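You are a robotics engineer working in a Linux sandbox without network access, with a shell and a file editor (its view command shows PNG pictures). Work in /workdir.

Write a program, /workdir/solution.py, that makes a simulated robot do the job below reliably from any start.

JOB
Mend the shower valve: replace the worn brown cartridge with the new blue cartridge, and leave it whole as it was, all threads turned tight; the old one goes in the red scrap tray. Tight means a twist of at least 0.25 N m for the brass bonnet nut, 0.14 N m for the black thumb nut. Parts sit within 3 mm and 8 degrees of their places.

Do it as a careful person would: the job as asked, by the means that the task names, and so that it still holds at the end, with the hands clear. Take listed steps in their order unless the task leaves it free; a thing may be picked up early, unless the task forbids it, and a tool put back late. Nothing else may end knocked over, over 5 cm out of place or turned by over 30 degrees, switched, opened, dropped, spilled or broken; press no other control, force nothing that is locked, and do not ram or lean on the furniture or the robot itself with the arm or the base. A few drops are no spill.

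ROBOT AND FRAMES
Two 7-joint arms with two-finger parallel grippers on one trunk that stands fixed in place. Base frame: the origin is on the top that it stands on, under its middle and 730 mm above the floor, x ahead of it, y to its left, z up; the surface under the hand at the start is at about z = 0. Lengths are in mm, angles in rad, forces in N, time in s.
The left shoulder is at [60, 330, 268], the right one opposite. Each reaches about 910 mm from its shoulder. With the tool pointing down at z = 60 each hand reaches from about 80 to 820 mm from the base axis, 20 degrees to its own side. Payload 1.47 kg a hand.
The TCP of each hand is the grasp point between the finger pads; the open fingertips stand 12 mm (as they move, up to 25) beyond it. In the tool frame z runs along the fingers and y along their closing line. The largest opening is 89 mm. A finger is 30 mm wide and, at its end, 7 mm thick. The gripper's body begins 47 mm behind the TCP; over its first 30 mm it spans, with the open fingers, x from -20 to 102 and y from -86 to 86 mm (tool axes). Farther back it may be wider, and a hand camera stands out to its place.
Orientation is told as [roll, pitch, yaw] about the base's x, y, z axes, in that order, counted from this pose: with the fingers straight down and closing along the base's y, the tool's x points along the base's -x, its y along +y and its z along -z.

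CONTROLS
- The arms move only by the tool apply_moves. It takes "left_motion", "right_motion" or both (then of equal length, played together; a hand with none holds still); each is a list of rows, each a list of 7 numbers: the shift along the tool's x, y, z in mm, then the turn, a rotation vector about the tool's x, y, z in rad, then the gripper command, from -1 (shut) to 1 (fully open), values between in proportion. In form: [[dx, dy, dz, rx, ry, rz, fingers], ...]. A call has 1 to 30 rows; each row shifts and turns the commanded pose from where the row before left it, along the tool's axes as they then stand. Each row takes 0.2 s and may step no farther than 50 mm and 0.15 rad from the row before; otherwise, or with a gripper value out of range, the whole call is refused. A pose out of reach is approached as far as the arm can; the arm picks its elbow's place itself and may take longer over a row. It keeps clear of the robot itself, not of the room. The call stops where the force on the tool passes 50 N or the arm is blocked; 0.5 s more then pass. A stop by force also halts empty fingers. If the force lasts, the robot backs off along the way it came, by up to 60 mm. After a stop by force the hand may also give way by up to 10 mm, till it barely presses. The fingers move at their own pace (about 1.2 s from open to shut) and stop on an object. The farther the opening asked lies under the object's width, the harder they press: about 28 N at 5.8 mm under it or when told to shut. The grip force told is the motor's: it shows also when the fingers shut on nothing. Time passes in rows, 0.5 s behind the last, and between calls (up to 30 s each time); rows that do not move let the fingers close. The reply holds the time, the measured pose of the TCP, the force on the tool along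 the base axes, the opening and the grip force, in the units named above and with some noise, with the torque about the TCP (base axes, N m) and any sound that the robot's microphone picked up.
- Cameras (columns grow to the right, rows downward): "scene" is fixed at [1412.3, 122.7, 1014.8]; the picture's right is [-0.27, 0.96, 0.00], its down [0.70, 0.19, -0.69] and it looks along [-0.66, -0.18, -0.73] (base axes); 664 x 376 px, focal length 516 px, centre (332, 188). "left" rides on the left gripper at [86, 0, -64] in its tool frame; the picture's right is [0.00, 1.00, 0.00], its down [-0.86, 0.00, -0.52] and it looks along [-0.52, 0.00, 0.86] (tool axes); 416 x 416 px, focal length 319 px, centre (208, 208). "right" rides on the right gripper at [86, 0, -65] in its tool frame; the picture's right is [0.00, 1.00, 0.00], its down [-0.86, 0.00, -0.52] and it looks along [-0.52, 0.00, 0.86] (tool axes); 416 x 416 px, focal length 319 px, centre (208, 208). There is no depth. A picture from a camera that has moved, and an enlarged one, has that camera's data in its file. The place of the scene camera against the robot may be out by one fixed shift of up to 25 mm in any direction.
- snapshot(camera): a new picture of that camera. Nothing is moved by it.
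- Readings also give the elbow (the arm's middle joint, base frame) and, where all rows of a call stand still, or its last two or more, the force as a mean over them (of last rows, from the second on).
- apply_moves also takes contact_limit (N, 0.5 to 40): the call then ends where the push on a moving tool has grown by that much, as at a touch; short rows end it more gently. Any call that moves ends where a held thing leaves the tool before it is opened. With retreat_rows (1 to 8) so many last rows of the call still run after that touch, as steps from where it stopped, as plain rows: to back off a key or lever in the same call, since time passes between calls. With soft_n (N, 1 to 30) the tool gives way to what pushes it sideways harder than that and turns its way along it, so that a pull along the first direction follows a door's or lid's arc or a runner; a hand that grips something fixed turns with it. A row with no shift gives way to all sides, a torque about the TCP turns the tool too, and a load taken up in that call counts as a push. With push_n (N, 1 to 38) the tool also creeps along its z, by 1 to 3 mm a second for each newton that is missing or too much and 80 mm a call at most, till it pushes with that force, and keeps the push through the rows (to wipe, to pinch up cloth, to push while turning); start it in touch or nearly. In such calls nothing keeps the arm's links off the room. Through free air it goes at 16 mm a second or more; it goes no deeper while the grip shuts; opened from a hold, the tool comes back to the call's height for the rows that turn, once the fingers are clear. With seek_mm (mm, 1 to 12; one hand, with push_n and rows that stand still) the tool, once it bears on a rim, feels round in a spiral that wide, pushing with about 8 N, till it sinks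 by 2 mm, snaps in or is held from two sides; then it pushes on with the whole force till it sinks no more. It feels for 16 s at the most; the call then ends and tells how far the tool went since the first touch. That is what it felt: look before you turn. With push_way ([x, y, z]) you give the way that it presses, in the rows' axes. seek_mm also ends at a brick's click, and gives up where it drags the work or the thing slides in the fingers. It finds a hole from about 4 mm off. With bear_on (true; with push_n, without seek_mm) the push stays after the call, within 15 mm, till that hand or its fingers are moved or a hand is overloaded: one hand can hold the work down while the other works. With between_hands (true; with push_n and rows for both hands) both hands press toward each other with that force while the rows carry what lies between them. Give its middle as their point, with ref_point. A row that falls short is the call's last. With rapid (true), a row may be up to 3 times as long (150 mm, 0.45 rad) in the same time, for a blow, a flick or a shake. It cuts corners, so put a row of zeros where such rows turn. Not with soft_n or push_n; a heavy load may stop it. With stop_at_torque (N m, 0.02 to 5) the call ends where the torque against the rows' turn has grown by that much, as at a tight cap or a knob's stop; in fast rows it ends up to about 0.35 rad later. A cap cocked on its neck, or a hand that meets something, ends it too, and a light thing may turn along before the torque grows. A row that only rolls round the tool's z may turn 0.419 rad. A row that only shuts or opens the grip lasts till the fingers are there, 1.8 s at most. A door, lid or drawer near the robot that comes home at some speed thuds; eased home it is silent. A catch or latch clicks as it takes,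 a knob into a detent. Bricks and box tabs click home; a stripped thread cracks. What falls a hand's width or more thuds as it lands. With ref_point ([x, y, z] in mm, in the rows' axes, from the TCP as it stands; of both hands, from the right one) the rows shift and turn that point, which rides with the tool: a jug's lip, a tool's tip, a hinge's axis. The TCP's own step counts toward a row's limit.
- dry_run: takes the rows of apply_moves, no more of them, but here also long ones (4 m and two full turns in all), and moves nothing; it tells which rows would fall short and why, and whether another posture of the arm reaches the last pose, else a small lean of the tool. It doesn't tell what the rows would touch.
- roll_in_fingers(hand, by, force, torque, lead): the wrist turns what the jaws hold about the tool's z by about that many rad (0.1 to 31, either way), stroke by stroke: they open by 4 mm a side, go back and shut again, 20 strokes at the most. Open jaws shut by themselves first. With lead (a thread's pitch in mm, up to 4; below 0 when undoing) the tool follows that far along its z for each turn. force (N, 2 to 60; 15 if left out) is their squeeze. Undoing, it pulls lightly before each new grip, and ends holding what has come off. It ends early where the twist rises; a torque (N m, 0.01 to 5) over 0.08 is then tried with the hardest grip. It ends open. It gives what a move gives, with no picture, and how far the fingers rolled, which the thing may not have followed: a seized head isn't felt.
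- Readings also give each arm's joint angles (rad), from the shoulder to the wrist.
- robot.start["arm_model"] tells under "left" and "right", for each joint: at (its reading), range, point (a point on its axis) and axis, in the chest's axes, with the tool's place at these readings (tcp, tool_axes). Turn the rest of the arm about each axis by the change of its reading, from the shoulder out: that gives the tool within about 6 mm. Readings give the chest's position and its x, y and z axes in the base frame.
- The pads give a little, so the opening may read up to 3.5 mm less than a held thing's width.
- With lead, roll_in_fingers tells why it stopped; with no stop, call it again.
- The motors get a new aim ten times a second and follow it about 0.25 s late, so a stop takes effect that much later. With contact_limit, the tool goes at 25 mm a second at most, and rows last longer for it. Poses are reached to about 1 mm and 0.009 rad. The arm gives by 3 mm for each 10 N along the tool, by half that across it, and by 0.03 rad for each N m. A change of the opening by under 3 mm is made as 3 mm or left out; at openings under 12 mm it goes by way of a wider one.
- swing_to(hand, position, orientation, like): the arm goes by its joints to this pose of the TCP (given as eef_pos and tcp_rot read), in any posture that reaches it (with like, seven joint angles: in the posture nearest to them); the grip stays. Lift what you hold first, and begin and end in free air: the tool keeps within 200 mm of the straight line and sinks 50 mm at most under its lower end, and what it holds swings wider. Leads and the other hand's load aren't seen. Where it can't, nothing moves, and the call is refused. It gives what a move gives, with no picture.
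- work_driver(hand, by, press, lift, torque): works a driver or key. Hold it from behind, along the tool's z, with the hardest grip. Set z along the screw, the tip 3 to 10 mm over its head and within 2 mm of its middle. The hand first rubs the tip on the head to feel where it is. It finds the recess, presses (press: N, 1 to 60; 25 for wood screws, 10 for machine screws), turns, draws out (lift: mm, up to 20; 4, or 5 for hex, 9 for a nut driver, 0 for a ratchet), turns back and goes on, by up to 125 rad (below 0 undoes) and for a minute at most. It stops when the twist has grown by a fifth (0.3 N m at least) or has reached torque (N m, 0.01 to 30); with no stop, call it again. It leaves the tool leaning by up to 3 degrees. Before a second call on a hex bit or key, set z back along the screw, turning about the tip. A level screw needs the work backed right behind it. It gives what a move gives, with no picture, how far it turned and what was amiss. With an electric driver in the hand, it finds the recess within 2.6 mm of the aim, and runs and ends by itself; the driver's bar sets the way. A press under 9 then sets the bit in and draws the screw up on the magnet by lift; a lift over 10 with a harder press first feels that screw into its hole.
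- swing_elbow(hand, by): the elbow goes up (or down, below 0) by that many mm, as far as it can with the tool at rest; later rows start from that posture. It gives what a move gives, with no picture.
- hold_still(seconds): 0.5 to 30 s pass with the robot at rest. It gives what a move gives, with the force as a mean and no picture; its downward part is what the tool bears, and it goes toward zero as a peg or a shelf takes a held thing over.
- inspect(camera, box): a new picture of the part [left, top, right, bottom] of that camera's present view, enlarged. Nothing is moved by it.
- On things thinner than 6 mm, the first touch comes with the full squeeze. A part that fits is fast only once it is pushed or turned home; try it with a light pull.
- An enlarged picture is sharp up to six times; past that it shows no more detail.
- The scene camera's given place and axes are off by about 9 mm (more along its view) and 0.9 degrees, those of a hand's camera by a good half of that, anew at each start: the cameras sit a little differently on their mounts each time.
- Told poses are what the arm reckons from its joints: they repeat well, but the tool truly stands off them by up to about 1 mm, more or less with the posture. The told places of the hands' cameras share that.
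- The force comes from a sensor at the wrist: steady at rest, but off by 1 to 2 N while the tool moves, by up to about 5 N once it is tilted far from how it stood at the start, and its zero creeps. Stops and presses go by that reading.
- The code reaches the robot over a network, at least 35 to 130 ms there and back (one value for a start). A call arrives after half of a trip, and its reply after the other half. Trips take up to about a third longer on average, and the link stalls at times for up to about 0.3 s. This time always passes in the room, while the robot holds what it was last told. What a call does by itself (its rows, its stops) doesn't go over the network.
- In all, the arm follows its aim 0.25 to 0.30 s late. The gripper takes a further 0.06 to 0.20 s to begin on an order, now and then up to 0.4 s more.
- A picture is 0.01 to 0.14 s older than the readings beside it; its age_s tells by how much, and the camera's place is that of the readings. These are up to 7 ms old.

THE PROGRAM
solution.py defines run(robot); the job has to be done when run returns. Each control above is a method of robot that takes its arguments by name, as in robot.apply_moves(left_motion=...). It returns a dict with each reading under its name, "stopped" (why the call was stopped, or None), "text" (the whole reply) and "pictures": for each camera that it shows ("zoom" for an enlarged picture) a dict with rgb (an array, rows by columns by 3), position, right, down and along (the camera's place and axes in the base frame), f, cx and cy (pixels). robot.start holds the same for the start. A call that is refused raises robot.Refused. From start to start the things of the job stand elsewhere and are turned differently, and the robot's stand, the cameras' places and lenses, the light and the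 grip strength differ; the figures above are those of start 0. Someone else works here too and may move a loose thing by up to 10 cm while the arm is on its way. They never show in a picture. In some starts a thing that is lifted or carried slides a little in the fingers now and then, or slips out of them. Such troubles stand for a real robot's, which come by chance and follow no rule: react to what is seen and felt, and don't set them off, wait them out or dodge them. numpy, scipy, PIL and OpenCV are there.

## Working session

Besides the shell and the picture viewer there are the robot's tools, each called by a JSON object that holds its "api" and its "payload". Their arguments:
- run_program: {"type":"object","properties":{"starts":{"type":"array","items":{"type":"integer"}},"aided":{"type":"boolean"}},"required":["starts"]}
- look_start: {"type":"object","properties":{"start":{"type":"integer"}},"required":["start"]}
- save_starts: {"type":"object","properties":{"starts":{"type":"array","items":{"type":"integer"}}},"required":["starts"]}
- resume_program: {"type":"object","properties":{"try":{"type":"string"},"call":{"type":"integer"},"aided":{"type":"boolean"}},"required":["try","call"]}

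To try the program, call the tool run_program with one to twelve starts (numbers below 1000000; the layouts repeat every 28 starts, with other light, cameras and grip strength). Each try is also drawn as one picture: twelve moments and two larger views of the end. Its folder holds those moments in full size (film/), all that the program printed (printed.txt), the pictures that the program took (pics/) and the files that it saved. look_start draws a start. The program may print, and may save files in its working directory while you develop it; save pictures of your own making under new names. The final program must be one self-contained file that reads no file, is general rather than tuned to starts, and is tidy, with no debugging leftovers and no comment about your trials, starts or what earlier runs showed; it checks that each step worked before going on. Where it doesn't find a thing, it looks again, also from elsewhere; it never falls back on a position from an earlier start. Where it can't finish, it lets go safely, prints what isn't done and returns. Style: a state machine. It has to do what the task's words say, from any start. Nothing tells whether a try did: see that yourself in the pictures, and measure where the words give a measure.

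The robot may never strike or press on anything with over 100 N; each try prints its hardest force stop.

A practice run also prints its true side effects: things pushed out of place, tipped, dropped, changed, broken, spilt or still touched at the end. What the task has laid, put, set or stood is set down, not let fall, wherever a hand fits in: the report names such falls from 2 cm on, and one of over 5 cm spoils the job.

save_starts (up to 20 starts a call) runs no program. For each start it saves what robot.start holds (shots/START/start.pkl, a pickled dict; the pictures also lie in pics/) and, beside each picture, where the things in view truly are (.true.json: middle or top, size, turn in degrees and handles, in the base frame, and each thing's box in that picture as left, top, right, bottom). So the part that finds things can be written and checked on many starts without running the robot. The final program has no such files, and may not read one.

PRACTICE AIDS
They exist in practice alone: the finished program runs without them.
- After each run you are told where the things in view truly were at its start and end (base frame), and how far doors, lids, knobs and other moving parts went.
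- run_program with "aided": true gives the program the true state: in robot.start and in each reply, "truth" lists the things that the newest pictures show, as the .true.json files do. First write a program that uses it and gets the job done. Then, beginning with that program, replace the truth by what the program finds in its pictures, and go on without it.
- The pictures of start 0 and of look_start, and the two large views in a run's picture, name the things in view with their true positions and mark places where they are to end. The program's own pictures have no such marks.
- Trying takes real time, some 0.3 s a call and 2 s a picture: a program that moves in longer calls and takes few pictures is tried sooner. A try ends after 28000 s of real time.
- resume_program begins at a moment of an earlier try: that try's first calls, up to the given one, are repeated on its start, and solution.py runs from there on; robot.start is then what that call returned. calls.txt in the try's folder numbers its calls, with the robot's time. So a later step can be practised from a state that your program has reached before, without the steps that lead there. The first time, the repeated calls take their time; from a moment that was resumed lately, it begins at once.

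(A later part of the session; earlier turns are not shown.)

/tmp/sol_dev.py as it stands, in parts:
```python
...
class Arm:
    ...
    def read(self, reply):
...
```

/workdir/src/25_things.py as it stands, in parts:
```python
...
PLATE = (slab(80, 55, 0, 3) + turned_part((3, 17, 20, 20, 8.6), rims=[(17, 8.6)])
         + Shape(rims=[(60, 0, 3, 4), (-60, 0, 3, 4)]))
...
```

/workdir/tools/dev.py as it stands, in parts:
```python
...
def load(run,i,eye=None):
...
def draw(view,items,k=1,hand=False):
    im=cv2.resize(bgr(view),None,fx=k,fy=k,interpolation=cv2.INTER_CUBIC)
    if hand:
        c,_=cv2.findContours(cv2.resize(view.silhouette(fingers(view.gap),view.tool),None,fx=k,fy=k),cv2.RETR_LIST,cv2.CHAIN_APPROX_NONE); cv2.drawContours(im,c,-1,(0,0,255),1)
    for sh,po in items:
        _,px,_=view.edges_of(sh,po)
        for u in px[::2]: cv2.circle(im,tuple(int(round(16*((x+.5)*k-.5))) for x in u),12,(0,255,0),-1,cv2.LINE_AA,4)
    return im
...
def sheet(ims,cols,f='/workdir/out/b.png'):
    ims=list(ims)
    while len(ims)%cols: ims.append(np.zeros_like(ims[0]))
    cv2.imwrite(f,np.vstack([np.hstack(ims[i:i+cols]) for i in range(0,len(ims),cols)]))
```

```bash
cd /workdir && cat > tools/lg.sh <<'E'
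#!/bin/bash
# lg.sh run from to
sed -e 's/the force on the tool changed by as much.*/TOUCH/' -e 's/stopped in row//' -e 's/(right hand)://' -e 's/ hardest press of base, trunk or arm so far:/ HP/' -e 's/stops so far:/ST/' -e 's/ j7 [-0-9.]*//' -e 's/ cpu0\..//' -e 's/tilt0.0@0 //' -e 's/  */ /g' /workdir/runs/$1/printed.txt | sed -n "/$2/,/${3:-END}/p" | cut -c1-${W:-220}
E
chmod +x tools/lg.sh; grep -v "^ " runs/021_start5/printed.txt | head -48; tools/lg.sh 021_start5 "== pick_up .cover plate. call 2[0-4]" "== turn_upright" | head -50; tools/lg.sh 021_start5 "== take_off .cover" "== take_off .brass"
```

```text
== survey [knob] call 2 t4 wall5
== take_off [knob] call 28 t46 wall76
== park [knob] call 44 t70 wall123
== put_aside [knob] call 44 t70 wall123
== take_off [black thumb nut] call 49 t79 wall141
== park [black thumb nut] call 60 t269 wall560
== put_aside [black thumb nut] call 60 t269 wall560
== take_off [black thumb nut] call 66 t283 wall582
== park [black thumb nut] call 77 t478 wall927
== put_aside [black thumb nut] call 77 t478 wall927
== take_off [cover plate] call 82 t492 wall949
== park [cover plate] call 96 t509 wall975
== put_aside [cover plate] call 96 t509 wall975
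== take_off [brass bonnet nut] call 100 t517 wall985
== park [brass bonnet nut] call 111 t658 wall1266
== put_aside [brass bonnet nut] call 111 t658 wall1266
== take_off [worn cartridge] call 117 t674 wall1296
== scrap [worn cartridge] call 145 t703 wall1356
== check_tray [worn cartridge] call 155 t716 wall1385
== pick_up [new cartridge] call 157 t719 wall1389
== fit_on [new cartridge] call 165 t730 wall1402
== check_seat [new cartridge] call 212 t770 wall1519
== pick_up [brass bonnet nut] call 214 t771 wall1521
== fit_on [brass bonnet nut] call 222 t783 wall1535
== check_seat [brass bonnet nut] call 238 t889 wall1758
== pick_up [cover plate] call 240 t891 wall1760
== fit_on [cover plate] call 249 t903 wall1775
fit_on, cover plate: it slipped out of the fingers
== back_off [cover plate] call 250 t904 wall1778
== pick_up [cover plate] call 252 t908 wall1781
== turn_upright [cover plate] call 261 t918 wall1795
turn_upright, cover plate: the hand cannot get at it
== back_off [cover plate] call 261 t918 wall1795
== pick_up [cover plate] call 263 t923 wall1799
== turn_upright [cover plate] call 265 t924 wall1800
turn_upright, cover plate: the hand cannot get at it
== back_off [cover plate] call 265 t924 wall1800
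== pick_up [cover plate] call 267 t928 wall1803
== turn_upright [cover plate] call 269 t928 wall1805
turn_upright, cover plate: the hand cannot get at it
== back_off [cover plate] call 269 t928 wall1805
== pick_up [cover plate] call 271 t932 wall1808
== turn_upright [cover plate] call 273 t933 wall1809
turn_upright, cover plate: the hand cannot get at it
== back_off [cover plate] call 273 t933 wall1810
== pick_up [cover plate] call 275 t937 wall1813
== turn_upright [cover plate] call 277 t938 wall1814
turn_upright, cover plate: the hand cannot get at it
== pick_up [cover plate] call 240 t891 wall1760
 #241 t894 apply8 [422.9, -420.2, 181.6] [-0.002, 0.0, 2.361] F [0.0, -0.1, 1.6] gap 74.5
 #242 t895 apply1 [422.2, -421.0, 180.9] [-0.002, -0.002, 2.361] F [0.3, 0.0, 1.8] gap 74.5
 fit (v30) (P[ 382.69 -390.28 12. ] tilt0.0@-100 yaw40.7 0.86)
 confirm cover plate -> True
 first_hold cover plate -> Hold([ 382.69 -390.28 42. ] lean[ 0. -0. 0.] side-49 w40 o55 c0.29)
 #245 t897 apply1 [421.1, -421.3, 180.9] [0.002, 0.002, 2.362] F [0.0, -0.1, 1.5] gap 55.1
 #246 t899 apply5 [382.2, -391.4, 62.2] [0.005, -0.002, 2.281] F [0.1, -0.2, 1.2] gap 55.1
 #247 t900 apply5c [381.7, -391.5, 41.6] [0.005, -0.002, 2.281] F [0.0, -0.2, 1.4] gap 55.1
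 #248 t902 apply1 [381.8, -391.4, 41.9] [0.003, 0.0, 2.283] F [-0.3, -0.2, 1.5] gap 40.1
 #249 t903 apply3c [382.0, -391.5, 54.7] [0.003, 0.0, 2.283] F [-0.1, -0.4, -0.6] gap 40.1
== fit_on [cover plate] call 249 t903 wall1775
 #250 t904 apply12 [384.9, -382.2, 103.9] [0.0, 0.005, 2.283] F [0.1, -0.4, 1.3] gap 18.7 4 the held thing left the tool; the commanded pose is now the measured one
fit_on, cover plate: it slipped out of the fingers
== back_off [cover plate] call 250 t904 wall1778
 #251 t906 apply1 [384.8, -382.0, 103.6] [0.002, 0.003, 2.283] F [0.2, -0.3, 1.2] gap 26.5
 #252 t908 apply10c [385.0, -381.9, 143.7] [0.002, 0.005, 2.283] F [-0.2, 0.0, 0.8] gap 26.5
== pick_up [cover plate] call 252 t908 wall1781
 #253 t910 apply4 [470.9, -459.3, 281.9] [0.001, -0.002, 2.361] F [-0.1, -0.4, 1.5] gap 26.5
 #255 t912 apply12 [460.7, -334.7, 278.8] [0.003, -0.002, -2.347] F [0.1, -0.3, 1.1] gap 26.5
 #256 t913 apply1 [461.5, -336.9, 277.8] [-0.004, 0.004, -2.358] F [-0.4, -0.2, 1.0] gap 26.5
 #258 t915 apply3 [411.3, -351.9, 153.8] [-0.005, 0.004, -2.367] F [0.4, -0.6, 1.4] gap 26.5
 #260 t918 apply13 [413.0, -423.5, 153.5] [-0.004, -0.003, 2.173] F [-0.3, -0.4, 1.1] gap 26.5
 fit (v33 v34) (P[ 386.34 -391.7 27.74] tilt178.9@122 yaw40.4 0.93)
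 recognise cover plate [ 382.1 -388.24 -1.84] -> P[ 386.34 -391.7 27.74] tilt178.9@122 yaw40.4
 examine cover plate v31 [213.35 201.86] -> P[ 386.34 -391.7 27.74] tilt178.9@122 yaw40.4 cpu1.0
 first_hold cover plate -> None
== turn_upright [cover plate] call 261 t918 wall1795
== take_off [cover plate] call 82 t492 wall949
 #83 t496 apply10 [546.0, -121.8, 233.6] [0.0, -0.002, 2.355] F [-0.3, 0.0, 0.7] gap 38.4
 #84 t497 apply1 [545.0, -119.7, 234.8] [0.005, 0.004, 2.363] F [-0.3, -0.3, 0.4] gap 38.4
 fit (v14) (P[ 523.34 -106.5 0. ] yaw45.2 0.68)
 first_hold cover plate -> Hold([ 523.34 -106.5 148. ] lean[0. 0. 0.] side-45 w40 o55 c0.34)
 #87 t499 apply1 [545.0, -119.7, 234.7] [0.005, 0.004, 2.363] F [-0.1, -0.3, 0.4] gap 55.1
 #88 t500 apply4 [523.0, -106.1, 168.6] [0.007, 0.004, 2.363] F [-0.6, -0.3, 0.4] gap 55.1
 #89 t502 apply5c [523.1, -106.1, 148.7] [0.007, 0.004, 2.363] F [-0.2, 0.0, 0.4] gap 55.1
 #90 t503 apply1 [523.3, -105.8, 148.7] [0.005, 0.004, 2.363] F [1.1, 1.1, 0.3] gap 40.1
 #91 t504 apply6c [523.2, -105.8, 148.7] [0.003, 0.004, 2.363] F [0.9, 1.1, 0.4] gap 40.1 2 TOUCH
 lean 148.8:-5 148.8:-11
 #94 t507 apply1 [524.2, -105.3, 156.8] [0.003, 0.007, 2.365] F [-4.0, -3.3, -2.3] gap 40.1 heard: pop
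 lean 159.9:-2
 #96 t509 apply4c [523.4, -106.1, 171.1] [0.005, 0.004, 2.363] F [-0.3, 0.0, -1.3] gap 40.1
== park [cover plate] call 96 t509 wall975
== put_aside [cover plate] call 96 t509 wall975
 #97 t513 apply18 [381.6, -389.3, 67.3] [0.005, 0.004, 2.363] F [-0.5, 0.4, -1.4] gap 39.4
 #98 t515 apply11c [382.2, -389.9, 47.1] [0.005, 0.004, 2.363] F [-0.3, -0.3, -1.5] gap 39.4 8 TOUCH
 #99 t516 apply1 [382.3, -389.9, 47.1] [0.005, 0.004, 2.363] F [-0.2, -0.1, 0.2] gap 54.4
 #100 t517 apply2 [381.7, -389.5, 67.3] [0.003, 0.005, 2.363] F [-0.5, -0.3, 0.4] gap 54.4
== take_off [brass bonnet nut] call 100 t517 wall985
```

```bash
cd /workdir && tools/lg.sh 021_start8 "== take_off .worn" "== turn_upright .new cartridge. call 263" | grep -v "^ #.*apply[2-9][0-9]* .*gap [0-9.]*$" | head -150
```

```text
== take_off [worn cartridge] call 116 t755 wall1454
 fit (v16) (P[ 593.49 -105.59 0. ] yaw45.5 0.48)
 first_hold worn cartridge -> Hold([ 593.49 -105.59 137. ] lean[0. 0. 0.] side-45 w10 o25 c0.33)
 #120 t761 apply1 [615.6, -131.3, 243.8] [0.002, 0.005, 2.353] F [-0.5, 0.1, -1.4] gap 25.3
 #122 t766 apply14c [594.3, -105.8, 136.9] [0.002, 0.005, 2.353] F [-0.5, 0.1, -1.3] gap 25.3
 #123 t767 apply1 [594.1, -105.9, 137.1] [0.002, 0.005, 2.353] F [-1.4, -0.7, -0.7] gap 10.1
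 #124 t768 apply12c [594.1, -105.9, 137.1] [0.002, 0.005, 2.353] F [-0.6, 0.0, -1.2] gap 10.1 2 TOUCH
 lean 137.1:-6 137.1:-12 137.1:-14 140.5:-16 143.0:-17 150.8:-17 154.7:-16 156.5:-17 159.3:-17 161.5:-17 164.3:-16 168.3:-14 170.4:-15 178.9:-3
 #139 t782 apply3c [593.6, -105.5, 181.4] [0.002, 0.005, 2.353] F [-0.5, 0.0, -1.9] gap 10.1
== scrap [worn cartridge] call 139 t782 wall1514
 fit_tray [884.21 31.68 27. ] -> True
 fit (v18) (P[764.9 8.25 207.85] tilt30.0@-156 yaw54.2 0.85)
 fit (v18) (P[764.81 8.17 207.91] tilt29.9@-156 yaw54.1 0.85)
 grip [-1.65 0.02 76.99] tilt [ 0.12 -0.07] spin -95.9
 place_in_tray -> P[861.28 5.95 60.78] tilt113.9@45 yaw45.1
 #144 t789 apply17 [861.4, 4.9, 95.5] [-0.009, 1.15, -2.363] F [-0.7, 0.5, -2.2] gap 10.1
 #145 t792 apply13c [870.2, 1.2, 77.8] [0.042, 1.18, -2.325] F [-0.5, 0.2, -1.9] gap 10.1 the right forearm leant on something, up to 57 N HP 57 N ST 1 13 the arm was blocked (forearm on something outside); the commanded
scrap, worn cartridge: it touched something before it was down
== back_off [worn cartridge] call 145 t792 wall1533
 #146 t793 apply3c [869.6, 0.8, 87.3] [0.044, 1.176, -2.322] F [-0.5, 0.3, -1.9] gap 10.1 the right forearm leant on something, up to 7 N HP 57 N ST 1
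== scrap [worn cartridge] call 146 t793 wall1535
 #147 t797 apply17 [733.5, -8.6, 271.3] [-0.49, 0.176, 2.305] F [-0.7, 0.5, -2.3] gap 10.1 HP 57 N ST 1
 #148 t798 apply1 [733.5, -7.3, 275.2] [-0.496, 0.188, 2.306] F [-0.6, 0.5, -2.0] gap 10.1 HP 57 N ST 1
 fit_tray [887.14 32.02 27. ] -> True
 fit (v20) (P[768.06 9.08 208.37] tilt30.1@-157 yaw52.9 0.85)
 fit (v20) (P[768.09 9.12 208.36] tilt30.2@-157 yaw52.9 0.85)
 grip [-1.66 -0.02 77.01] tilt [ 0.09 -0.01] spin -94.6
 place_in_tray -> P[861.44 5.8 60.87] tilt113.9@45 yaw45.0
 #152 t803 apply17 [862.2, 6.5, 97.4] [0.0, 1.156, -2.353] F [-0.4, 0.5, -1.9] gap 10.1 HP 57 N ST 1
 #153 t804 apply1 [861.2, 5.6, 95.9] [-0.002, 1.155, -2.356] F [-0.6, 0.3, -1.9] gap 10.1 HP 57 N ST 1
 #154 t807 apply13c [869.7, 2.4, 75.9] [0.039, 1.176, -2.325] F [-0.5, 0.6, -2.3] gap 10.1 the right forearm leant on something, up to 59 N HP 58 N ST 2 13 the arm was blocked (forearm on something outside); the commande
scrap, worn cartridge: it touched something before it was down
== back_off [worn cartridge] call 154 t807 wall1558
 #155 t808 apply3c [868.3, 3.4, 86.2] [0.039, 1.175, -2.323] F [-0.7, 0.3, -2.2] gap 10.1 the right forearm leant on something, up to 22 N HP 58 N ST 2
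== put_aside [worn cartridge] call 155 t808 wall1561
 #156 t814 apply27 [536.6, -274.0, 113.1] [0.002, -0.002, 2.358] F [-0.7, -0.1, -2.0] gap 10.1 HP 58 N ST 2
 #157 t815 apply1 [538.2, -276.0, 113.8] [-0.007, 0.002, 2.349] F [-0.5, -0.1, -1.8] gap 10.1 HP 58 N ST 2
 #158 t817 apply11c [538.1, -276.5, 88.4] [-0.002, 0.009, 2.351] F [-0.9, -0.6, -0.9] gap 10.1 HP 58 N ST 2 9 TOUCH
 #159 t818 apply1 [538.1, -276.4, 88.3] [-0.002, 0.009, 2.351] F [-0.7, -0.2, -1.3] gap 24.9 HP 58 N ST 2
 #160 t820 apply5 [538.3, -275.6, 143.1] [-0.002, 0.009, 2.351] F [-0.5, 0.1, -1.5] gap 24.9 HP 58 N ST 2
== pick_up [worn cartridge] call 160 t820 wall1577
 #161 t821 apply3 [557.3, -298.9, 187.5] [0.0, 0.0, 2.353] F [-0.8, -0.1, -1.4] gap 24.9 HP 58 N ST 2
 fit (v21) (P[ 538.04 -276.1 12. ] tilt0.0@-39 yaw49.4 0.65)
 confirm worn cartridge -> True
 first_hold worn cartridge -> Hold([ 538.04 -276.1 89.5 ] lean[ 0. -0. 0.] side-45 w10 o25 c0.27)
 #164 t822 apply1 [557.3, -299.4, 187.4] [0.002, 0.0, 2.353] F [-0.8, -0.1, -1.4] gap 24.9 HP 58 N ST 2
 #165 t823 apply3 [538.3, -275.0, 144.8] [0.0, -0.007, 2.352] F [-0.7, 0.0, -1.5] gap 24.9 HP 58 N ST 2
 #166 t826 apply14c [538.1, -275.1, 89.6] [-0.002, -0.007, 2.352] F [-0.5, 0.0, -1.4] gap 24.9 HP 58 N ST 2
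 #167 t828 apply1 [538.1, -275.7, 89.6] [-0.002, -0.007, 2.352] F [-0.5, 0.2, -1.4] gap 10.1 HP 58 N ST 2
 #168 t829 apply3c [538.8, -275.8, 102.0] [-0.002, -0.006, 2.353] F [-0.5, 0.0, -2.3] gap 10.1 HP 58 N ST 2
== scrap [worn cartridge] call 168 t829 wall1589
 #169 t832 apply12 [733.6, -7.4, 273.5] [-0.491, 0.185, 2.302] F [-0.8, 0.2, -2.4] gap 10.1 HP 58 N ST 2
 fit_tray [887.39 31.79 27. ] -> True
 fit (v23) (P[769.58 7.51 205.79] tilt30.0@-158 yaw51.1 0.84)
 fit (v23) (P[769.58 7.51 205.78] tilt30.0@-158 yaw51.1 0.84)
 grip [ 0.24 0.11 78.12] tilt [-0.59 -0.16] spin -93.3
 place_in_tray -> P[860.75 4.46 60.45] tilt114.6@45 yaw45.0
 #173 t837 apply17 [861.0, 3.7, 95.2] [0.0, 1.143, -2.351] F [-0.4, 0.1, -1.9] gap 10.1 HP 58 N ST 2
 #174 t840 apply13c [870.3, -3.3, 74.4] [0.057, 1.166, -2.314] F [-0.6, 0.2, -2.0] gap 10.1 the right forearm leant on something, up to 58 N HP 58 N ST 3 13 the arm was blocked (forearm on something outside); the command
scrap, worn cartridge: it touched something before it was down
== back_off [worn cartridge] call 174 t840 wall1608
 #175 t841 apply3c [869.0, -2.5, 84.6] [0.051, 1.164, -2.32] F [-0.4, 0.4, -2.3] gap 10.1 the right forearm leant on something, up to 13 N HP 58 N ST 3
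== scrap [worn cartridge] call 175 t841 wall1610
 #176 t846 apply19 [733.5, -7.8, 272.2] [-0.492, 0.178, 2.309] F [-0.6, 0.6, -2.4] gap 10.1 HP 58 N ST 3
 #177 t846 apply1 [733.9, -9.1, 273.9] [-0.494, 0.178, 2.311] F [-0.4, 0.1, -2.2] gap 10.1 HP 58 N ST 3
 fit_tray [887.65 31.51 27. ] -> True
 fit (v25) (P[769.57 6.71 206.17] tilt30.1@-157 yaw56.8 0.85)
 fit (v25) (P[769.59 6.75 206.25] tilt30.1@-157 yaw56.8 0.85)
 grip [ 0.2 -0. 78.11] tilt [-0.54 -0.03] spin -98.2
 place_in_tray -> P[860.33 4.98 60.3 ] tilt114.5@45 yaw45.1
 #181 t851 apply17 [860.7, 3.8, 95.7] [0.003, 1.145, -2.356] F [-0.6, 0.4, -2.3] gap 10.1 HP 58 N ST 3
 #182 t854 apply13c [869.5, -3.1, 73.6] [0.045, 1.164, -2.328] F [-0.4, 0.0, -2.1] gap 10.1 the right forearm leant on something, up to 52 N HP 58 N ST 4 13 the arm was blocked (forearm on something outside); the command
scrap, worn cartridge: it touched something before it was down
== back_off [worn cartridge] call 182 t854 wall1633
 #183 t855 apply3c [869.5, -3.9, 85.7] [0.047, 1.164, -2.326] F [-0.5, -0.1, -2.1] gap 10.1 the right forearm leant on something, up to 10 N HP 58 N ST 4
== put_aside [worn cartridge] call 183 t855 wall1636
 #184 t862 apply27 [536.1, -274.1, 114.4] [-0.002, -0.01, 2.353] F [-0.4, -0.2, -2.0] gap 10.1 HP 58 N ST 4
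 #185 t864 apply11c [535.8, -273.6, 89.6] [-0.002, -0.008, 2.353] F [-0.3, -0.3, -1.1] gap 10.1 HP 58 N ST 4 9 TOUCH
 #186 t865 apply1 [536.2, -274.4, 89.7] [-0.002, -0.008, 2.353] F [-0.4, -0.2, -1.4] gap 24.9 HP 58 N ST 4
 #187 t867 apply5 [536.2, -274.8, 144.6] [-0.002, -0.008, 2.353] F [-0.4, -0.4, -1.4] gap 24.9 HP 58 N ST 4
== pick_up [worn cartridge] call 187 t867 wall1653
 #188 t868 apply3 [556.8, -299.2, 187.4] [-0.004, -0.005, 2.354] F [-0.7, 0.0, -1.5] gap 24.9 HP 58 N ST 4
 fit (v26) (P[ 536.03 -273.54 12. ] tilt0.0@132 yaw53.0 0.65)
 confirm worn cartridge -> True
 first_hold worn cartridge -> Hold([ 536.03 -273.54 89.5 ] lean[ 0. -0. 0.] side-45 w10 o25 c0.27)
 #191 t869 apply1 [557.0, -299.6, 187.3] [-0.004, -0.005, 2.354] F [-0.5, -0.4, -1.4] gap 24.9 HP 58 N ST 4
 #192 t870 apply3 [535.8, -273.2, 143.5] [-0.004, -0.005, 2.354] F [-0.4, -0.4, -1.2] gap 24.9 HP 58 N ST 4
 #193 t874 apply14c [535.7, -273.3, 89.6] [-0.004, -0.005, 2.354] F [-0.3, -0.2, -1.5] gap 24.9 HP 58 N ST 4
 #194 t875 apply1 [535.7, -273.3, 89.5] [-0.004, -0.005, 2.354] F [-0.4, -0.3, -1.4] gap 10.1 HP 58 N ST 4
 #195 t876 apply3c [536.1, -273.4, 101.9] [-0.004, -0.005, 2.354] F [-0.3, -0.4, -2.1] gap 10.1 HP 58 N ST 4
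== scrap [worn cartridge] call 195 t876 wall1663
 #196 t879 apply12 [734.5, -7.4, 272.0] [-0.485, 0.187, 2.309] F [-0.7, 0.3, -2.2] gap 10.1 HP 58 N ST 4
 #197 t880 apply1 [733.7, -8.0, 274.6] [-0.496, 0.182, 2.307] F [-0.4, -0.2, -2.1] gap 10.1 HP 58 N ST 4
 fit_tray [887.24 32. 27. ] -> True
 fit (v28) (P[769.55 7.54 207.02] tilt30.1@-157 yaw59.0 0.85)
 fit (v28) (P[769.58 7.57 207.09] tilt30.2@-157 yaw59.1 0.85)
 grip [ 0.13 0.1 78.03] tilt [-0.52 -0.17] spin -100.5
 place_in_tray -> P[860.86 4.72 60.23] tilt114.5@45 yaw45.0
 #201 t885 apply17 [861.6, 4.0, 96.6] [-0.016, 1.15, -2.375] F [-0.3, -0.2, -1.9] gap 10.1 HP 58 N ST 4
 #202 t886 apply1 [860.8, 5.4, 94.7] [0.006, 1.145, -2.347] F [-0.5, -0.2, -1.9] gap 10.1 HP 58 N ST 4
 #203 t888 apply13c [860.4, 4.6, 68.8] [0.006, 1.145, -2.347] F [-0.5, -0.2, -2.1] gap 10.1 the right forearm leant on something, up to 13 N HP 58 N ST 5 8 the arm was blocked (forearm on something outside); the commande
 #204 t889 apply1 [860.4, 4.6, 68.9] [0.006, 1.145, -2.347] F [-0.4, -0.2, -1.5] gap 24.9 HP 58 N ST 5
 #205 t891 apply5 [825.2, -30.8, 92.0] [0.007, 1.143, -2.344] F [-0.4, 0.0, -1.5] gap 24.9 HP 58 N ST 5
== check_tray [worn cartridge] call 205 t891 wall1688
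 #206 t896 apply22 [816.2, -76.7, 186.9] [-0.513, -0.079, 1.848] F [-0.4, -0.2, -1.7] gap 24.9 HP 58 N ST 5
== pick_up [new cartridge] call 207 t896 wall1693
 #208 t898 apply8 [577.5, 70.5, 161.9] [0.0, -0.004, 2.354] F [-0.4, -0.3, -1.3] gap 24.9 HP 58 N ST 5
 fit (v30) (P[587.28 67.01 11.99] tilt62.7@135 yaw24.7 0.64)
 confirm new cartridge -> True
 first_hold new cartridge -> None
== turn_upright [new cartridge] call 209 t898 wall1697
 #211 t899 apply1 [577.3, 70.5, 161.8] [0.0, -0.004, 2.354] F [-0.2, -0.4, -1.3] gap 24.9 HP 58 N ST 5
 #212 t906 apply28 [571.8, 82.1, 94.9] [0.0, 0.7, -0.778] F [0.1, -0.7, -1.2] gap 24.9 HP 58 N ST 5
 #213 t908 apply12c [550.5, 102.2, 60.9] [-0.004, 0.7, -0.782] F [-0.1, -0.8, -1.5] gap 24.9 HP 58 N ST 5
 #214 t910 apply1 [550.6, 102.1, 60.9] [-0.003, 0.698, -0.782] F [-0.2, -0.8, -1.4] gap 10.1 HP 58 N ST 5
 #215 t911 apply4c [551.5, 101.9, 73.3] [-0.003, 0.7, -0.782] F [-0.1, -0.7, -2.1] gap 10.1 HP 58 N ST 5
 #216 t918 apply30 [722.2, -108.8, 190.8] [0.023, 0.03, 2.986] F [-0.1, -0.6, -2.0] gap 10.1 HP 58 N ST 5
 #217 t921 apply12 [764.6, -160.7, 71.8] [0.002, 0.223, 2.354] F [-0.3, -0.3, -1.5] gap 10.1 HP 58 N ST 5
 #218 t922 apply1 [763.4, -162.6, 70.3] [0.0, 0.213, 2.355] F [-0.6, -0.8, -1.8] gap 10.1 HP 58 N ST 5
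 #219 t924 apply11c [762.9, -162.4, 46.0] [0.0, 0.215, 2.355] F [0.0, -0.8, -1.0] gap 10.1 HP 58 N ST 5 9 TOUCH
 #220 t925 apply1 [762.8, -162.4, 45.9] [0.0, 0.215, 2.355] F [-0.2, -0.8, -1.4] gap 24.9 HP 58 N ST 5
 #221 t927 apply4 [755.9, -155.0, 89.7] [-0.003, 0.216, 2.354] F [-0.9, -0.6, -1.7] gap 24.9 HP 58 N ST 5
== pick_up [new cartridge] call 221 t927 wall1733
 #222 t928 apply2 [736.7, -180.6, 152.2] [-0.229, 0.133, 2.339] F [-0.4, -0.4, -1.5] gap 24.9 HP 58 N ST 5
 #223 t930 apply1 [736.5, -183.2, 153.0] [-0.229, 0.133, 2.339] F [-0.5, -0.6, -1.4] gap 24.9 HP 58 N ST 5
 fit (v31) (P[ 714.57 -113.76 26.26] tilt90.3@-45 yaw-134.5 0.73)
 confirm new cartridge -> True
 first_hold new cartridge -> None
== turn_upright [new cartridge] call 224 t930 wall1736
 #226 t931 apply1 [736.5, -183.1, 153.0] [-0.229, 0.133, 2.339] F [-0.6, -0.6, -1.5] gap 24.9 HP 58 N ST 5
 #227 t932 apply2 [759.1, -159.7, 90.0] [-0.007, 0.176, 2.351] F [0.1, -0.8, 0.2] gap 24.9 HP 58 N ST 5
 #228 t933 apply1 [756.5, -155.0, 82.4] [0.005, 0.171, 2.367] F [-0.6, -0.7, -1.4] gap 24.9 HP 58 N ST 5
 #229 t936 apply12c [761.6, -160.4, 42.1] [0.005, 0.171, 2.367] F [-0.8, -0.8, -0.8] gap 24.9 HP 58 N ST 5 12 TOUCH
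 #230 t937 apply1 [761.6, -160.3, 42.0] [0.005, 0.171, 2.367] F [-0.5, -0.6, -1.4] gap 9.7 HP 58 N ST 5
 #231 t938 apply3c [761.4, -160.4, 53.8] [0.005, 0.171, 2.367] F [-0.5, -0.6, -2.0] gap 9.7 HP 58 N ST 5
 #232 t940 apply5 [764.3, -163.1, 66.9] [0.0, 0.185, 2.353] F [-0.6, -0.8, -2.0] gap 9.7 HP 58 N ST 5
 #233 t942 apply11c [764.5, -163.2, 42.5] [0.002, 0.182, 2.353] F [-0.2, -1.1, -0.9] gap 9.7 HP 58 N ST 5 8 TOUCH
 #234 t943 apply1 [764.5, -163.2, 42.4] [0.002, 0.182, 2.353] F [-0.4, -0.9, -1.5] gap 24.3 HP 58 N ST 5
 #235 t945 apply4 [758.6, -156.7, 86.9] [0.002, 0.182, 2.353] F [-0.4, -0.7, -1.6] gap 24.3 HP 58 N ST 5
== pick_up [new cartridge] call 235 t945 wall1756
 #236 t947 apply2 [740.1, -183.3, 153.8] [-0.229, 0.129, 2.339] F [-0.4, -0.6, -1.5] gap 24.3 HP 58 N ST 5
 fit (v32) (P[ 718.22 -116.03 26.04] tilt89.7@-45 yaw-135.5 0.69)
 confirm new cartridge -> True
 first_hold new cartridge -> None
== turn_upright [new cartridge] call 237 t947 wall1759
 #239 t949 apply1 [740.0, -183.4, 153.8] [-0.229, 0.129, 2.339] F [-0.4, -0.6, -1.6] gap 24.3 HP 58 N ST 5
 #240 t951 apply2 [761.6, -159.3, 86.8] [0.0, 0.175, 2.349] F [-0.4, -0.7, -1.4] gap 24.3 HP 58 N ST 5
 #241 t954 apply12c [766.7, -164.2, 42.5] [0.0, 0.173, 2.351] F [-0.6, -0.6, -2.0] gap 24.3 HP 58 N ST 5
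 #242 t956 apply1 [767.2, -164.6, 43.3] [0.0, 0.175, 2.349] F [-0.3, -0.6, -1.3] gap 10.1 HP 58 N ST 5
 #243 t957 apply3c [767.2, -164.5, 54.6] [0.0, 0.173, 2.351] F [-0.8, -0.7, -2.5] gap 10.1 HP 58 N ST 5
```

```bash
cd /workdir/tools && cat > t1.py <<'E'
exec(open('dev.py').read())
vs=[load('021_start5',i) for i in (30,31,32,33,34,35)]
print([t for t in vs[-1].truth if 'plate' in t['name']])
b=vs[-1].bench
sheet([cv2.resize(draw(v,[(PLATE,b.plate.pose)]),(416,416)) for v in vs],3)
m=pickle.load(open('/workdir/shots/0/start.pkl','rb'))['arm_model']['right']
for k in m: print(k,np.array(m[k]))
E
python t1.py; head -12 ../runs/021_start8/calls.txt; grep -v "^ " ../runs/021_start8/printed.txt | grep -v "^==" | head -30; ./lg.sh 021_start8 "== fit_on .black thumb nut. call 1[3]" "== check_seat .knob" | grep -v "^ #.*apply[2-9][0-9]* .*gap [0-9.]* HP 58 N ST 5$" | sed 's/HP 58 N ST 5//'
```

```text
[{'name': 'nickel cover plate', 'centre': [382.0, -390.0, 21.0], 'size': [160.0, 110.0, 17.0], 'yaw': 40.0, 'tilt': 0, 'foot_top_z': [12.0, 29.0]}]
at [ 1.07 -0.54 -0.42  2.15 -0.21  1.49 -2.42]
range [[-3.05  3.05]
 [-2.02  2.06]
 [-3.05  3.05]
 [-0.05  3.16]
 [-3.05  3.05]
 [-1.66  3.11]
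 [-3.05  3.05]]
point [[  60.  -330.     0. ]
 [  60.  -330.     0. ]
 [ -13.2 -462.9  250.7]
 [  25.2 -437.2  275.6]
 [ 296.4 -219.8  325.7]
 [ 296.4 -219.8  325.7]
 [ 353.5 -169.3  228.9]]
axis [[ 0.    0.    1.  ]
 [-0.88  0.48  0.  ]
 [-0.25 -0.45  0.86]
 [-0.63  0.74  0.21]
 [ 0.75  0.66 -0.07]
 [-0.66  0.75  0.  ]
 [ 0.    0.   -1.  ]]
slides [False False False False False False False]
tcp [ 353.7 -168.9   79.1]
tool_axes [[-1.  0. -0.]
 [ 0.  1.  0.]
 [ 0.  0. -1.]]
1 4.0 s apply_moves
2 4.9 s apply_moves
3 7.1 s apply_moves
4 7.2 s snapshot
5 9.8 s apply_moves
6 9.8 s snapshot
7 12.8 s apply_moves
8 12.9 s snapshot
9 15.9 s apply_moves
10 15.9 s snapshot
11 18.9 s apply_moves
12 19.0 s snapshot
scrap, worn cartridge: it touched something before it was down
scrap, worn cartridge: it touched something before it was down
scrap, worn cartridge: it touched something before it was down
scrap, worn cartridge: it touched something before it was down
turn_upright, new cartridge: the fingers touched something on the way in
turn_upright, new cartridge: it touched something before it was down
END calls 1372 t 2805.2 wall 5102 cpu 52
```

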